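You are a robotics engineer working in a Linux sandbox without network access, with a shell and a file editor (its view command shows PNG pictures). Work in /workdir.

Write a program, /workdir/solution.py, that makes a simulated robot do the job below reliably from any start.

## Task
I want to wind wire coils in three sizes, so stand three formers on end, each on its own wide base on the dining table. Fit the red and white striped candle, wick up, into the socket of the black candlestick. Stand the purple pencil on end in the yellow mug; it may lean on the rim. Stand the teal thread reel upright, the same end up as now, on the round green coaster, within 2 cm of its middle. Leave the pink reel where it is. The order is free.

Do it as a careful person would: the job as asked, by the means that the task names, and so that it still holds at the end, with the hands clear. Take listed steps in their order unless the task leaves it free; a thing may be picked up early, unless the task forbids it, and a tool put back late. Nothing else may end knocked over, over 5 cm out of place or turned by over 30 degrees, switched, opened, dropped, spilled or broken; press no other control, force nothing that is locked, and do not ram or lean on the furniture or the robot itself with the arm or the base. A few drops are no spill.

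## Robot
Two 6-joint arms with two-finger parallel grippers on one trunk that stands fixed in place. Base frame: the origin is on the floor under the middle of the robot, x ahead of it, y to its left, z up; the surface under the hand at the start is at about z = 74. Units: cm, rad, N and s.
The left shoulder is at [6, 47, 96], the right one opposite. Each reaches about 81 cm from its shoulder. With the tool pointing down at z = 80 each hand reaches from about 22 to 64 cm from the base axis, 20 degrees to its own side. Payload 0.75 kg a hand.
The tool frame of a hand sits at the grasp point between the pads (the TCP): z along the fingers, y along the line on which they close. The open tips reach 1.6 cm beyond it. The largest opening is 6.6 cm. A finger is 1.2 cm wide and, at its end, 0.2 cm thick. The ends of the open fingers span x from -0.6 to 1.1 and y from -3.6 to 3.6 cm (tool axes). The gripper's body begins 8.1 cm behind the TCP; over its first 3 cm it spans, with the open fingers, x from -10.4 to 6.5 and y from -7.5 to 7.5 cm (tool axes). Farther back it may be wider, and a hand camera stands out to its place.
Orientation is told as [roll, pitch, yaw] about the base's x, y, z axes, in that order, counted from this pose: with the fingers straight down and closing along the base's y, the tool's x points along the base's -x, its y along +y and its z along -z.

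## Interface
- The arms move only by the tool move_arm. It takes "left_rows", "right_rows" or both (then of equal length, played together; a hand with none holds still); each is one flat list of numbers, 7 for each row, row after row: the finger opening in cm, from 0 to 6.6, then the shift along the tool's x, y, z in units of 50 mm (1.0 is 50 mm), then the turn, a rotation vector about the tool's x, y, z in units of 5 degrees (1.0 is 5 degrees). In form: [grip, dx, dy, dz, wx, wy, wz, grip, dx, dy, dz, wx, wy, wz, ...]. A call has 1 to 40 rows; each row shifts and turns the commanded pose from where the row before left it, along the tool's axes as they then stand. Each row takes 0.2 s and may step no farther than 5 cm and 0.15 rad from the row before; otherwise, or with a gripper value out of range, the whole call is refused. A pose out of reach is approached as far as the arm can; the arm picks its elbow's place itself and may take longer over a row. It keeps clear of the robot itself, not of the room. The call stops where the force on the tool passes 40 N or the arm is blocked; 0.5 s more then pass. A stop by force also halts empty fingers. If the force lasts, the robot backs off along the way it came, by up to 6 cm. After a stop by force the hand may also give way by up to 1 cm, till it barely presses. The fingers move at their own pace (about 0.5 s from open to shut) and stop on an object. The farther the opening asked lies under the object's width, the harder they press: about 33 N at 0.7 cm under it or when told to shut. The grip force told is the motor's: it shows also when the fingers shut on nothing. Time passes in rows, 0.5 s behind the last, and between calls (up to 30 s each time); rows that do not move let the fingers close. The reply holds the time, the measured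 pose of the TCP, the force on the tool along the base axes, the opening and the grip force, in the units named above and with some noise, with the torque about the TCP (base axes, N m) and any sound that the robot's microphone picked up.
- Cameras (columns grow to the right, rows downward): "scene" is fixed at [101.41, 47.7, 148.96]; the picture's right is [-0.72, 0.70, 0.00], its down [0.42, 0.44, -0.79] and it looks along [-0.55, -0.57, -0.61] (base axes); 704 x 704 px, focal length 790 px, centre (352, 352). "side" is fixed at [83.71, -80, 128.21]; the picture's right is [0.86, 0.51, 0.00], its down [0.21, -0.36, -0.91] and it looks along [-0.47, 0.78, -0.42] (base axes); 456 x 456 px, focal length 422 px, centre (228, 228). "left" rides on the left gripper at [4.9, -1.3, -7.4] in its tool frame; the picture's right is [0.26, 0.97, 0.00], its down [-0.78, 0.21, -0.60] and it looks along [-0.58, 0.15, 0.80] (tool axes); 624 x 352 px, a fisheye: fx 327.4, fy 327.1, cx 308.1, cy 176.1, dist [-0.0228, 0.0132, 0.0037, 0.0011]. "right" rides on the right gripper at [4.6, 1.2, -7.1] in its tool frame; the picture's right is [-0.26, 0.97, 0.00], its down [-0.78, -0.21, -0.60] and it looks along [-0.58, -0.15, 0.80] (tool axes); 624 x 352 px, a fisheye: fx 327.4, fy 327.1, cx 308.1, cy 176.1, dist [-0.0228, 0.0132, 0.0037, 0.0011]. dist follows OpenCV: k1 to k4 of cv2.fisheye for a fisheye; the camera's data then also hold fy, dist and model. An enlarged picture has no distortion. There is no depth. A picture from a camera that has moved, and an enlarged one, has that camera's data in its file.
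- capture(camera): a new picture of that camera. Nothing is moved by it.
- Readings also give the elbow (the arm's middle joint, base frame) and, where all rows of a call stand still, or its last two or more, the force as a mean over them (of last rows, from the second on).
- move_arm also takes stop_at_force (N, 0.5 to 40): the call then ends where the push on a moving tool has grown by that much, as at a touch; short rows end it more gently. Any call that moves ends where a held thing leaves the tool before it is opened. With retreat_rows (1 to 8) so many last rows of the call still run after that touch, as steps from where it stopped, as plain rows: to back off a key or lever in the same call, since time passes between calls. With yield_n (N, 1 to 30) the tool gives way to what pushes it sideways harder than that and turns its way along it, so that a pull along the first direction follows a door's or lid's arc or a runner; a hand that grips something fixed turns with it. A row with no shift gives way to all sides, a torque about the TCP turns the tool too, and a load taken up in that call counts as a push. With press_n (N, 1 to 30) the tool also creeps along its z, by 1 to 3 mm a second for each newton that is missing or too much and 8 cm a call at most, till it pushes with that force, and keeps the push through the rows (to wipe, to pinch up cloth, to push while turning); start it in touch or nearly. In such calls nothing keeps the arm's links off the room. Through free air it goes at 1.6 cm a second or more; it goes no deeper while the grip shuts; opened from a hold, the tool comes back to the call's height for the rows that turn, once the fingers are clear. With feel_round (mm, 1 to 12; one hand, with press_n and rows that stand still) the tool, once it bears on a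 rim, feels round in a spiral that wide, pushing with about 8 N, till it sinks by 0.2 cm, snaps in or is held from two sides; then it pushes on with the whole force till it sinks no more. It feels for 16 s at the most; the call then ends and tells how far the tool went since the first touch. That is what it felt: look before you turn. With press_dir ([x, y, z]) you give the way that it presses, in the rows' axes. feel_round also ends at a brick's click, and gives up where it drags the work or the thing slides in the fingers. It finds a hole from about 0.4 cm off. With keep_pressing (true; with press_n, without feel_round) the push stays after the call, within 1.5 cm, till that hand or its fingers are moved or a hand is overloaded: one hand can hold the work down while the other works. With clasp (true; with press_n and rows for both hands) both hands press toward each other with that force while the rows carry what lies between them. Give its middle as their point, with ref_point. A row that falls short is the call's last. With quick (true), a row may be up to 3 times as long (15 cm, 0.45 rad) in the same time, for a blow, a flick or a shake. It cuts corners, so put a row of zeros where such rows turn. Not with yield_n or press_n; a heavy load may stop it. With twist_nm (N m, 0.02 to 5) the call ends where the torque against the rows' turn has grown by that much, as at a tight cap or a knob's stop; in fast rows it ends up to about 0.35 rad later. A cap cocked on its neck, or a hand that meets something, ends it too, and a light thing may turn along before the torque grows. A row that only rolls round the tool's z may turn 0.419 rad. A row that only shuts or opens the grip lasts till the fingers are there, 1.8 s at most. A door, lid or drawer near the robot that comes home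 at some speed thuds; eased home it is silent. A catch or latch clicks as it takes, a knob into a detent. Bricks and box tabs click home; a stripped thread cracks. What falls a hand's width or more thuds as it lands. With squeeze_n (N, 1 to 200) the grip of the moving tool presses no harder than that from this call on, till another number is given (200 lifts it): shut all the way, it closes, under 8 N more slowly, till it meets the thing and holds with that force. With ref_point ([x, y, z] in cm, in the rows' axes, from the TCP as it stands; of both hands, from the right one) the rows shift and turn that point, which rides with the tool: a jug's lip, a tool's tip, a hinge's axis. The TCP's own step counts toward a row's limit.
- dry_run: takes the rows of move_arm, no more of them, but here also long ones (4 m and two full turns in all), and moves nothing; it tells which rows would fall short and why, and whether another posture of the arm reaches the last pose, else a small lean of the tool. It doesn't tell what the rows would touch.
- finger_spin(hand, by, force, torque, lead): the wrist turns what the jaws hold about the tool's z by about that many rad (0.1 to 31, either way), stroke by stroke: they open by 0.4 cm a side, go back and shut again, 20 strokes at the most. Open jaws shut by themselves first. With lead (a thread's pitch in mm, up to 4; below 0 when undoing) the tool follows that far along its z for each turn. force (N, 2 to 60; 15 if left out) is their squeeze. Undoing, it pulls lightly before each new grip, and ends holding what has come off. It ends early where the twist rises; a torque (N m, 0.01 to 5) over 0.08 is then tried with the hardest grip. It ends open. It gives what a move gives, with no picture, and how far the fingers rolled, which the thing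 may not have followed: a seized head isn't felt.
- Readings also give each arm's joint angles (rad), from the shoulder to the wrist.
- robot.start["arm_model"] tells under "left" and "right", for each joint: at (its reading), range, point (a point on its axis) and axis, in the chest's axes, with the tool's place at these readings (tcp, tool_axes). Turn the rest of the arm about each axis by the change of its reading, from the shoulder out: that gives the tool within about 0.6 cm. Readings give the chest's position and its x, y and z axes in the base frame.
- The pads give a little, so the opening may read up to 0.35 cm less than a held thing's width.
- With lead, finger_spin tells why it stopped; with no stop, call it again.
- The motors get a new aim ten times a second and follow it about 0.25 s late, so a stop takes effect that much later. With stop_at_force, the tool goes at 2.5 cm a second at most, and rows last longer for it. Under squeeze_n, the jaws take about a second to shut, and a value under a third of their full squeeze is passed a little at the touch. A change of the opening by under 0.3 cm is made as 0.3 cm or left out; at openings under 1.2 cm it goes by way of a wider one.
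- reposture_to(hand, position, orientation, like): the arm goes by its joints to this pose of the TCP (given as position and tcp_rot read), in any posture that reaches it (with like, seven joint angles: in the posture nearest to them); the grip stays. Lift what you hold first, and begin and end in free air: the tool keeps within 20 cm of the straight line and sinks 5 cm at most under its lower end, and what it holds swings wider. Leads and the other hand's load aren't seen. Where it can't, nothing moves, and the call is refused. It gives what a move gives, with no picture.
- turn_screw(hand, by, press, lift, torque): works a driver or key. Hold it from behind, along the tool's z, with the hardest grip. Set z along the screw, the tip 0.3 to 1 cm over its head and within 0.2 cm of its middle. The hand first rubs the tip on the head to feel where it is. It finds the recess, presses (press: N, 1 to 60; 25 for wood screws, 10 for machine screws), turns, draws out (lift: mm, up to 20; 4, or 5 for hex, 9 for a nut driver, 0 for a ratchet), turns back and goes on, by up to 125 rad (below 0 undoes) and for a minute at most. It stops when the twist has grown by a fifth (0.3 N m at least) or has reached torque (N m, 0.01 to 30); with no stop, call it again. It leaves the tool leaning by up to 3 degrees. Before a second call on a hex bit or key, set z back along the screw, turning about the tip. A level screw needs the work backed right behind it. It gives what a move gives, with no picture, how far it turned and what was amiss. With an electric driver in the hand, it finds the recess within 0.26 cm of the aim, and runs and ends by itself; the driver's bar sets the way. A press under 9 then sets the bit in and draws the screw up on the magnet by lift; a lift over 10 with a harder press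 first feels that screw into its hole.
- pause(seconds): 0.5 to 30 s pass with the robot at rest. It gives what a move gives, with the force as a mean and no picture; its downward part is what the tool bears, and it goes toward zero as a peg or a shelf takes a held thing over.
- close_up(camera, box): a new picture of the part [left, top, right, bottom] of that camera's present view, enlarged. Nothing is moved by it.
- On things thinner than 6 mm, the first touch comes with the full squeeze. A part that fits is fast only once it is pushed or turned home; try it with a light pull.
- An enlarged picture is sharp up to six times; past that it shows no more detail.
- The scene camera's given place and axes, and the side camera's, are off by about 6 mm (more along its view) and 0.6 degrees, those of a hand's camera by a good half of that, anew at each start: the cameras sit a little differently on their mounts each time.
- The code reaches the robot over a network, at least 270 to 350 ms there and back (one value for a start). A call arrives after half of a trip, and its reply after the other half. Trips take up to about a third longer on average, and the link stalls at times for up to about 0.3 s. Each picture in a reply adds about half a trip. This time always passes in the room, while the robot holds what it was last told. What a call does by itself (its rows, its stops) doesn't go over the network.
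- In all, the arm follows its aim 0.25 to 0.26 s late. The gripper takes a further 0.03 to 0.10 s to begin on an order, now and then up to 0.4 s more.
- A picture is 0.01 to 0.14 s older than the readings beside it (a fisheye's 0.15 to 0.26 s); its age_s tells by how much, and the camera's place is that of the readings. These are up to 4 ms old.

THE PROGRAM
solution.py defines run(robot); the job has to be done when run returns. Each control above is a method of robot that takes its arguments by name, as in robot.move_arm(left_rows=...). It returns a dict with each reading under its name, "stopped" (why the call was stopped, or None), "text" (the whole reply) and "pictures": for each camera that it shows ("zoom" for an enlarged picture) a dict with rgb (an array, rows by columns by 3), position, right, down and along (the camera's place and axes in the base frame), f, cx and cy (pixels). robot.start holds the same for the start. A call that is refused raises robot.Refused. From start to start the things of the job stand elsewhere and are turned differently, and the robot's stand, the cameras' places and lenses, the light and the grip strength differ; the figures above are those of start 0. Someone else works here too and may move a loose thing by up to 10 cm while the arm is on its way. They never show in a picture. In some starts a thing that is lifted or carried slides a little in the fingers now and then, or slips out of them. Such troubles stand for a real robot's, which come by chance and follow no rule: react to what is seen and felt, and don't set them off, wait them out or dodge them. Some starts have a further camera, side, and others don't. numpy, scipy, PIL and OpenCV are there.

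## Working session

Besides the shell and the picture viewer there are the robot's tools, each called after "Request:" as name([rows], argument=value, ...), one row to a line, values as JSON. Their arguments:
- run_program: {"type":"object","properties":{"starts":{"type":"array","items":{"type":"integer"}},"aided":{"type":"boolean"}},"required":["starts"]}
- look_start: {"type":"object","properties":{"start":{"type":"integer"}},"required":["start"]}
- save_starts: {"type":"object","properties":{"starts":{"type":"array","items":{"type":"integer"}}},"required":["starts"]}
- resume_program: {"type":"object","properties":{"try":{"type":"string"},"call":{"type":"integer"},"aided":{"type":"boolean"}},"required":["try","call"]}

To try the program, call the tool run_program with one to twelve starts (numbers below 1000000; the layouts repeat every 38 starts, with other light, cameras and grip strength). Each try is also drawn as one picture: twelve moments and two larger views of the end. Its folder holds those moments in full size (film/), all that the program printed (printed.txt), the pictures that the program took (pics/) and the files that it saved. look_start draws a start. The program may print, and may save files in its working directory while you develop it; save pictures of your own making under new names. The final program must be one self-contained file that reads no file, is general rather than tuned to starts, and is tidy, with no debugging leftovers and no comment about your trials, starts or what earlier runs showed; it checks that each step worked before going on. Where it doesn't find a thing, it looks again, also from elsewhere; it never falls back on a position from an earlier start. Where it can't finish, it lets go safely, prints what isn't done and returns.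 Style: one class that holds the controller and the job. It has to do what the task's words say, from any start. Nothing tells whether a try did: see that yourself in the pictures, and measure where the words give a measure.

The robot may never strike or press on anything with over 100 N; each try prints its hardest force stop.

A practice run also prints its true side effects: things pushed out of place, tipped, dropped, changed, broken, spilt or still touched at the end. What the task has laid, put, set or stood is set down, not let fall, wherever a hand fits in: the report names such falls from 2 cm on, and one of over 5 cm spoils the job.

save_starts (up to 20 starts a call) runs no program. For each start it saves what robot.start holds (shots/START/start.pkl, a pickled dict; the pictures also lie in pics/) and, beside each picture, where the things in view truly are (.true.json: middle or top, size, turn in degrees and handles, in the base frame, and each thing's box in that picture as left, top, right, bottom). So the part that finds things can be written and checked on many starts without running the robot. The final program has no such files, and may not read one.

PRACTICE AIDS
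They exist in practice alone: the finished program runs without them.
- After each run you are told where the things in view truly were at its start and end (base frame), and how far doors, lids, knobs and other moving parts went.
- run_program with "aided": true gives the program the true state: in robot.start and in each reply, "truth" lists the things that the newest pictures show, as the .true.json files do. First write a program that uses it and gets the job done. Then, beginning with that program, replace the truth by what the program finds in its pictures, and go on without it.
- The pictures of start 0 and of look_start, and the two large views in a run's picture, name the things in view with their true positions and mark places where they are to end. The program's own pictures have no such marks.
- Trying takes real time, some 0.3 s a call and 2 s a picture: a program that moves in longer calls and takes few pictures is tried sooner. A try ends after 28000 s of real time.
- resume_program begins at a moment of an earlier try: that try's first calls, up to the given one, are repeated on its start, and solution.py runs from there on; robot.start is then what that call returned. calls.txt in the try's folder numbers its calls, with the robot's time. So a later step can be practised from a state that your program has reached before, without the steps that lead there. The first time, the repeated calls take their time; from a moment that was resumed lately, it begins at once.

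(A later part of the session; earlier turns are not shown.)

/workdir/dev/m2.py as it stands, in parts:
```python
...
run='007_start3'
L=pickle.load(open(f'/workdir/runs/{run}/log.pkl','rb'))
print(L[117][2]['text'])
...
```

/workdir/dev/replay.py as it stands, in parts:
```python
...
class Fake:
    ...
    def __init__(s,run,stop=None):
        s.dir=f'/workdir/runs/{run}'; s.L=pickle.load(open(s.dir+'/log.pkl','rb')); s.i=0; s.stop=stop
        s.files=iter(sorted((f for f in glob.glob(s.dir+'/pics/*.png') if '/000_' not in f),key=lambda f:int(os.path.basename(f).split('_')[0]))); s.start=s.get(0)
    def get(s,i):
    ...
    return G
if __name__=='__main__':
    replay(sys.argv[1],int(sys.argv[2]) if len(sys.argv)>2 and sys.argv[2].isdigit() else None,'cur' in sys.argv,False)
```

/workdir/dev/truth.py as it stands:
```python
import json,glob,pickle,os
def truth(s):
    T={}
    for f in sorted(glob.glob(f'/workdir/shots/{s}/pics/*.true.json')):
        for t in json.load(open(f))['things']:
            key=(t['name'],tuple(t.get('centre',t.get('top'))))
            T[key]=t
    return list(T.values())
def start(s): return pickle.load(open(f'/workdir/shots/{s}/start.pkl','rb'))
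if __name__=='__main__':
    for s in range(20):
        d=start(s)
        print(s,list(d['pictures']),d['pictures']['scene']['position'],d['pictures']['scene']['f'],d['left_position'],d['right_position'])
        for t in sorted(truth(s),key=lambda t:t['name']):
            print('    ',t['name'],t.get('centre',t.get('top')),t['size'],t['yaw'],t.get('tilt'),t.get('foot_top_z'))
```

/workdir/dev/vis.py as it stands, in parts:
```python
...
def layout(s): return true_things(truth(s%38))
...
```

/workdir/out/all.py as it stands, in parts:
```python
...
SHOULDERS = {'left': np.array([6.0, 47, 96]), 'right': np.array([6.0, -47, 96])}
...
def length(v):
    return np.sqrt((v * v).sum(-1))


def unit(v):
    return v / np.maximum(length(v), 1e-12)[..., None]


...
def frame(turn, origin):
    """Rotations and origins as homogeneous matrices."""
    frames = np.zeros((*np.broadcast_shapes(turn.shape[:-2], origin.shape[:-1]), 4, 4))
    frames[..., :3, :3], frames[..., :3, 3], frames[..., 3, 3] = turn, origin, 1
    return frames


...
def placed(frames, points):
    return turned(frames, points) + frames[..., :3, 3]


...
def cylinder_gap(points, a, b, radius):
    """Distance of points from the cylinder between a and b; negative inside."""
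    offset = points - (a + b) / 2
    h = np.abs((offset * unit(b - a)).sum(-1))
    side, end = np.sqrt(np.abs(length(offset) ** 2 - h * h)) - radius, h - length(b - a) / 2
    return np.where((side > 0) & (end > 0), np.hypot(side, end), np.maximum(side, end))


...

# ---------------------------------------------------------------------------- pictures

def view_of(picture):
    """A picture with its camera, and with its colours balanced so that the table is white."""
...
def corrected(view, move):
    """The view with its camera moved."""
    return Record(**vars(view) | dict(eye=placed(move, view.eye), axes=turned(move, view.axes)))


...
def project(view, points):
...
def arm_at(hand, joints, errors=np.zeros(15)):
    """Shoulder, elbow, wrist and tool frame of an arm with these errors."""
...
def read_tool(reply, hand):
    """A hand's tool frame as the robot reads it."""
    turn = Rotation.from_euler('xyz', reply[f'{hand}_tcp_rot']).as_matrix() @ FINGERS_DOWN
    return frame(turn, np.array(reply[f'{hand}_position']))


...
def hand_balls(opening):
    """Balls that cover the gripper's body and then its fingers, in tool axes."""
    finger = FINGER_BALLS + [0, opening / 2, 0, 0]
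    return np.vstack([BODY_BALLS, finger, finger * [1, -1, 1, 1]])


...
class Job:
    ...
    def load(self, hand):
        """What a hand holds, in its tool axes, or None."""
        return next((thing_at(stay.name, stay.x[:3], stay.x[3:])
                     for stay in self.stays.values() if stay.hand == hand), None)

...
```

View /workdir/out/a.png

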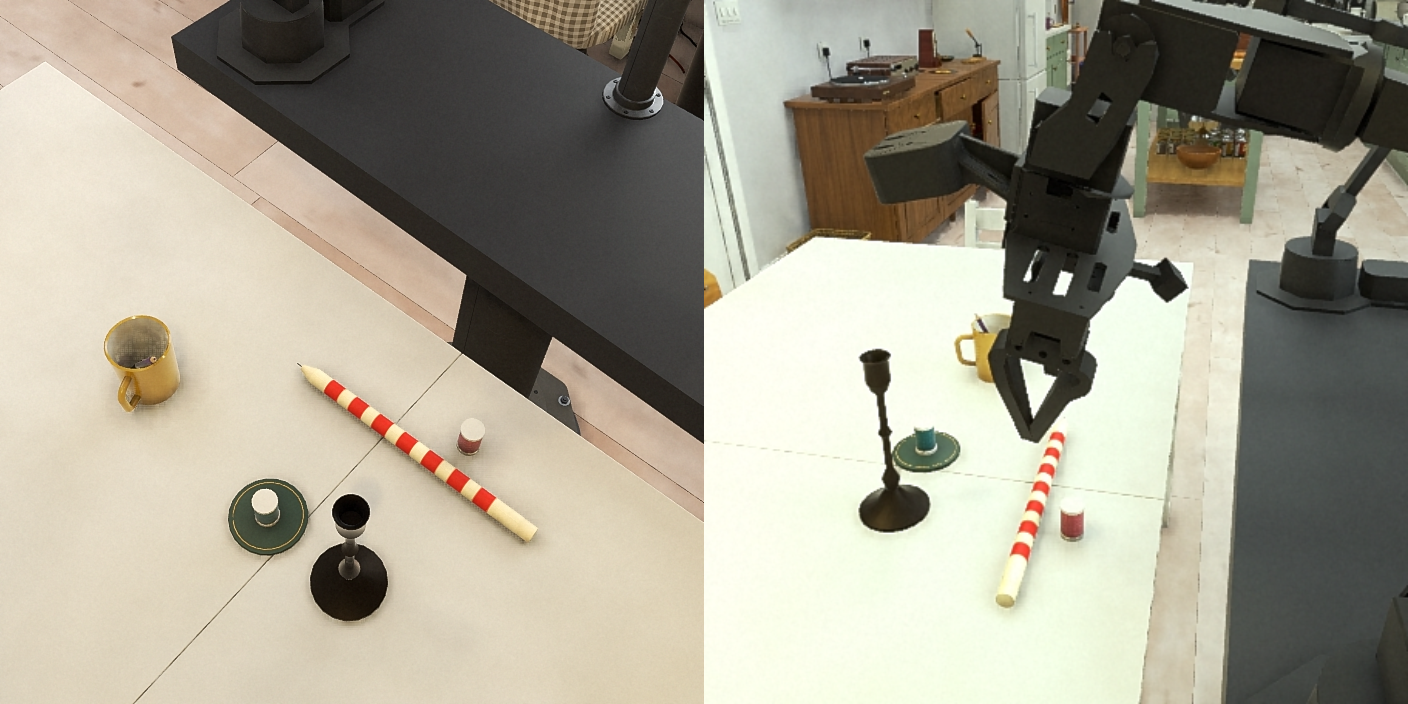

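```bash
cd /workdir/dev; export OMP_NUM_THREADS=1; cat > show.py <<'EOF'
# show.py RUN n1 n2 ... : pictures of these calls (raw)
import sys,glob,os,pickle,cv2,numpy as np
def files(run):
    d=f'/workdir/runs/{run}'; L=pickle.load(open(d+'/log.pkl','rb'))
    F=iter(sorted((f for f in glob.glob(d+'/pics/*.png') if '/000_' not in f),key=lambda f:int(os.path.basename(f).split('_')[0])))
    return {i:next(F) for i,l in enumerate(L) if i and isinstance(l[2],dict) and l[2]['pictures']}
def tile(im,w,h):
    k=min(w/im.shape[1],h/im.shape[0]); im=cv2.resize(im,None,fx=k,fy=k,interpolation=cv2.INTER_AREA)[:h,:w]; o=np.zeros((h,w,3),'u1'); o[:im.shape[0],:im.shape[1]]=im; return o
def grid(ims,path='/workdir/out/a.png'):
    wide=all(i.shape[1]>i.shape[0] for i in ims); w,h=(520,294) if wide else (520,520)
    ims=[tile(i,w,h) for i in ims]; n=min(3,len(ims)); ims+=[ims[0]*0]*(-len(ims)%n)
    cv2.imwrite(path,np.vstack([np.hstack(ims[i:i+n]) for i in range(0,len(ims),n)]))
if __name__=='__main__':
    ims=[]
    for a in sys.argv[1:]:
        if 'start' in a: F=files(a)
        else: ims.append(cv2.putText(cv2.imread(F[int(a)]),a,(5,25),0,.8,(0,0,255),2))
    grid(ims)
EOF
python show.py 007_start2 45 50 56 67 70 73 81 86 93
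```

```text
(no output)
```

View /workdir/out/a.png

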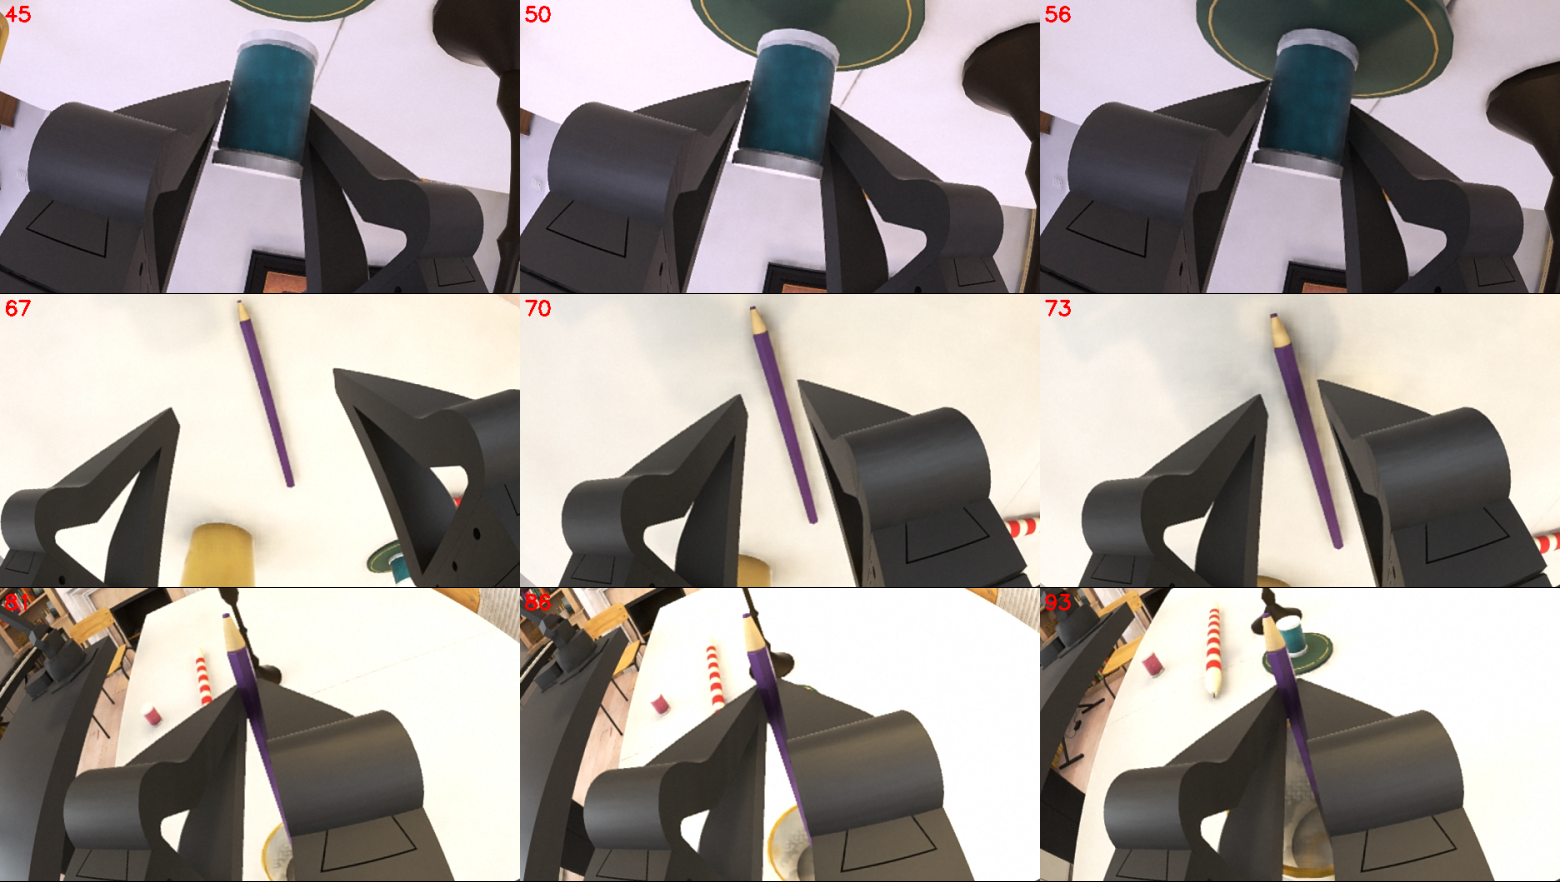

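```bash
cd /workdir/dev; export OMP_NUM_THREADS=1; cat > f4.py <<'EOF'
from vis import *
from show import files,grid
from scipy.optimize import least_squares
run='007_start2'; F=files(run); L=pickle.load(open(f'/workdir/runs/{run}/log.pkl','rb'))
mount={'left':np.array([-0.33,-0.06,-0.32]),'right':np.array([-0.1,0.18,-0.4])}
def tv(n):
    h=L[n][1]['camera']; r=[l for l in L[:n] if 'left_position' in l[2]][-1][2]
    v=view_of(dict(L[n][2]['pictures'][h],rgb=cv2.imread(F[n])[...,::-1]))
    v=corrected(v,frame(np.eye(3),mount[h])@np.linalg.inv(read_tool(r,h))); v.w=r[h+'_width']; return v
def tri(obs,side):
    V=[(tv(n),np.array(u)*1.2) for n,u in obs]
    r=least_squares(lambda p:np.concatenate([project(v,(p+[0,v.w/2,0])*[1,side,1])-u for v,u in V]),[2,1,-4.]); print(r.x,r.fun)
tri([(70,(328,141)),(81,(268,152))],1)
tri([(70,(428,114)),(81,(382,122))],1)
tri([(70,(355,234)),(81,(292,250))],1)
tri([(70,(112,183)),(81,(160,174)),(67,(45,194))],-1)
tri([(70,(218,292)),(81,(245,292)),(67,(153,292))],-1)
tri([(70,(350,292)),(67,(425,292))],1)
TAB=eval(sys.argv[1])
ims=[]
for n in (67,70,81,45,131,4):
    v=tv(n); u=np.dstack(np.meshgrid(np.arange(624.),np.arange(352.))); p=(u-v.centre)/v.f; a=length(p)[...,None]*1.01
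    d=np.dstack([unit(p)*np.sin(a),np.cos(a)])@v.axes
    hid=np.zeros((352,624),bool); T=np.array(TAB)
    for z in np.arange(T[0,0],1.61,.1):
        P=v.eye+(z-v.eye[2])/d[...,2:]*d; b,f,t=(np.interp(z,T[:,0],c) for c in T.T[1:]); y=np.abs(P[...,1])-v.w/2
        hid|=(P[...,0]>b)&(P[...,0]<f)&(y>0)&(y<t)&(d[...,2]>0)
    im=(230*np.clip(v.rgb,0,1)**.6).astype('u1')[...,::-1].copy(); im[hid,2]=200; ims.append(im)
grid(ims)
EOF
python f4.py "[(-7,-2,2.4,2.5),(-5.4,-1.75,2.6,2.2),(-4.6,-1.6,2.3,2),(-4.2,-1.55,2,1.4),(-1.3,-1,1.3,.8),(1.6,-.5,.5,.2)]"
```

```text
[ 2.63  0.7  -5.05] [-0.59 -2.24  0.58  2.28]
[ 2.47  2.37 -4.71] [-0.61 -2.24  0.58  2.16]
[ 1.92  0.79 -6.05] [ 0.31  1.17 -0.24 -1.21]
[ 2.51  0.44 -4.87] [ 3.4  -1.52 -1.9   1.1  -1.79  0.43]
[-2.3   0.47 -4.68] [-1.85  0.9   1.16 -1.44  0.65  0.63]
[-3.24  1.08 -5.17] [  2.69  11.86  -4.02 -11.79]
```

View /workdir/out/a.png

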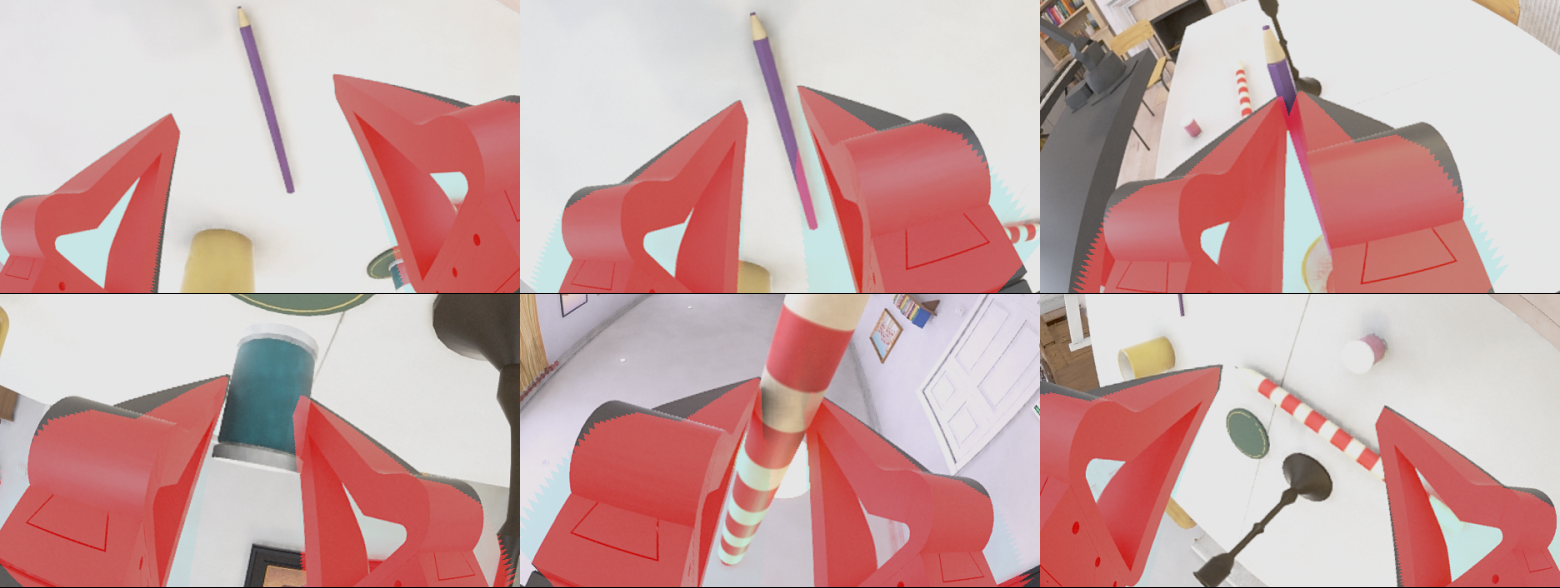

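```bash
cd /workdir/dev; export OMP_NUM_THREADS=1; cat > k1.py <<'EOF'
from vis import *
D=[(start(s),layout(s)) for s in range(38)]
print(sorted([tuple(d['pictures']['side']['position'].round().astype(int).tolist()) for d,_ in D])[:12])
print(sorted([tuple(d['pictures']['scene']['position'].round().astype(int).tolist()) for d,_ in D])[:12])
for w in (0,.6,1.0,1.3,1.57):
  for q in ([-.25,1.6,0,1.6,0],[-.5,2.0,0,1.5,0]):
    n=0
    for d,T in D:
        for h in SHOULDERS:
            a=arm_at(h,np.array([-np.sign(SHOULDERS[h][1])*w,*q])); b=hand_balls(6.6)
            P=np.vstack([np.linspace(a.elbow,a.wrist,6),placed(a.tool,b[:,:3])]); r=np.r_[np.full(6,5.),b[:,3]]
            for c in ('scene','side'):
                for t in T.values(): n+=(cylinder_gap(P,d['pictures'][c]['position'],t.centre,1)-r).min()<0
    print(w,q,n,a.tool[:3,3],a.elbow)
EOF
python k1.py; python - <<'EOF'
import cv2,numpy as np
ims=[cv2.resize(cv2.imread(f'/workdir/shots/{s}/pics/000_side.png'),(400,400)) for s in (0,5,11,21)]
cv2.imwrite('/workdir/out/a.png',np.hstack(ims))
EOF
```

```text
[(20, 81, 132), (21, 83, 135), (23, 78, 118), (27, 90, 115), (30, -90, 124), (38, 93, 122), (42, -72, 134), (44, 81, 135), (47, -76, 135), (57, -79, 116), (58, 70, 136), (59, 92, 125)]
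[(39, 74, 158), (48, 78, 156), (53, -72, 176), (55, 56, 169), (63, -74, 141), (63, -69, 144), (66, -54, 162), (69, -41, 163), (78, 57, 152), (80, -34, 163), (80, 35, 171), (81, 43, 162)]
0 [-0.25, 1.6, 0, 1.6, 0] 8 [ 31.51 -47.   112.61] [ -1.57 -47.   125.64]
0 [-0.5, 2.0, 0, 1.5, 0] 8 [ 24.08 -47.   105.2 ] [ -8.67 -47.   122.85]
0.6 [-0.25, 1.6, 0, 1.6, 0] 0 [ 27.05 -32.6  112.61] [ -0.25 -51.27 125.64]
0.6 [-0.5, 2.0, 0, 1.5, 0] 0 [ 20.92 -36.79 105.2 ] [ -6.11 -55.28 122.85]
1.0 [-0.25, 1.6, 0, 1.6, 0] 0 [ 19.78 -25.54 112.61] [  1.91 -53.37 125.64]
1.0 [-0.5, 2.0, 0, 1.5, 0] 0 [ 15.77 -31.79 105.2 ] [ -1.92 -59.34 122.85]
1.3 [-0.25, 1.6, 0, 1.6, 0] 0 [ 12.82 -22.42 112.61] [  3.98 -54.29 125.64]
1.3 [-0.5, 2.0, 0, 1.5, 0] 0 [ 10.84 -29.58 105.2 ] [  2.08 -61.13 122.85]
1.57 [-0.25, 1.6, 0, 1.6, 0] 0 [  6.02 -21.49 112.61] [  5.99 -54.57 125.64]
1.57 [-0.5, 2.0, 0, 1.5, 0] 0 [  6.01 -28.92 105.2 ] [  5.99 -61.67 122.85]
```

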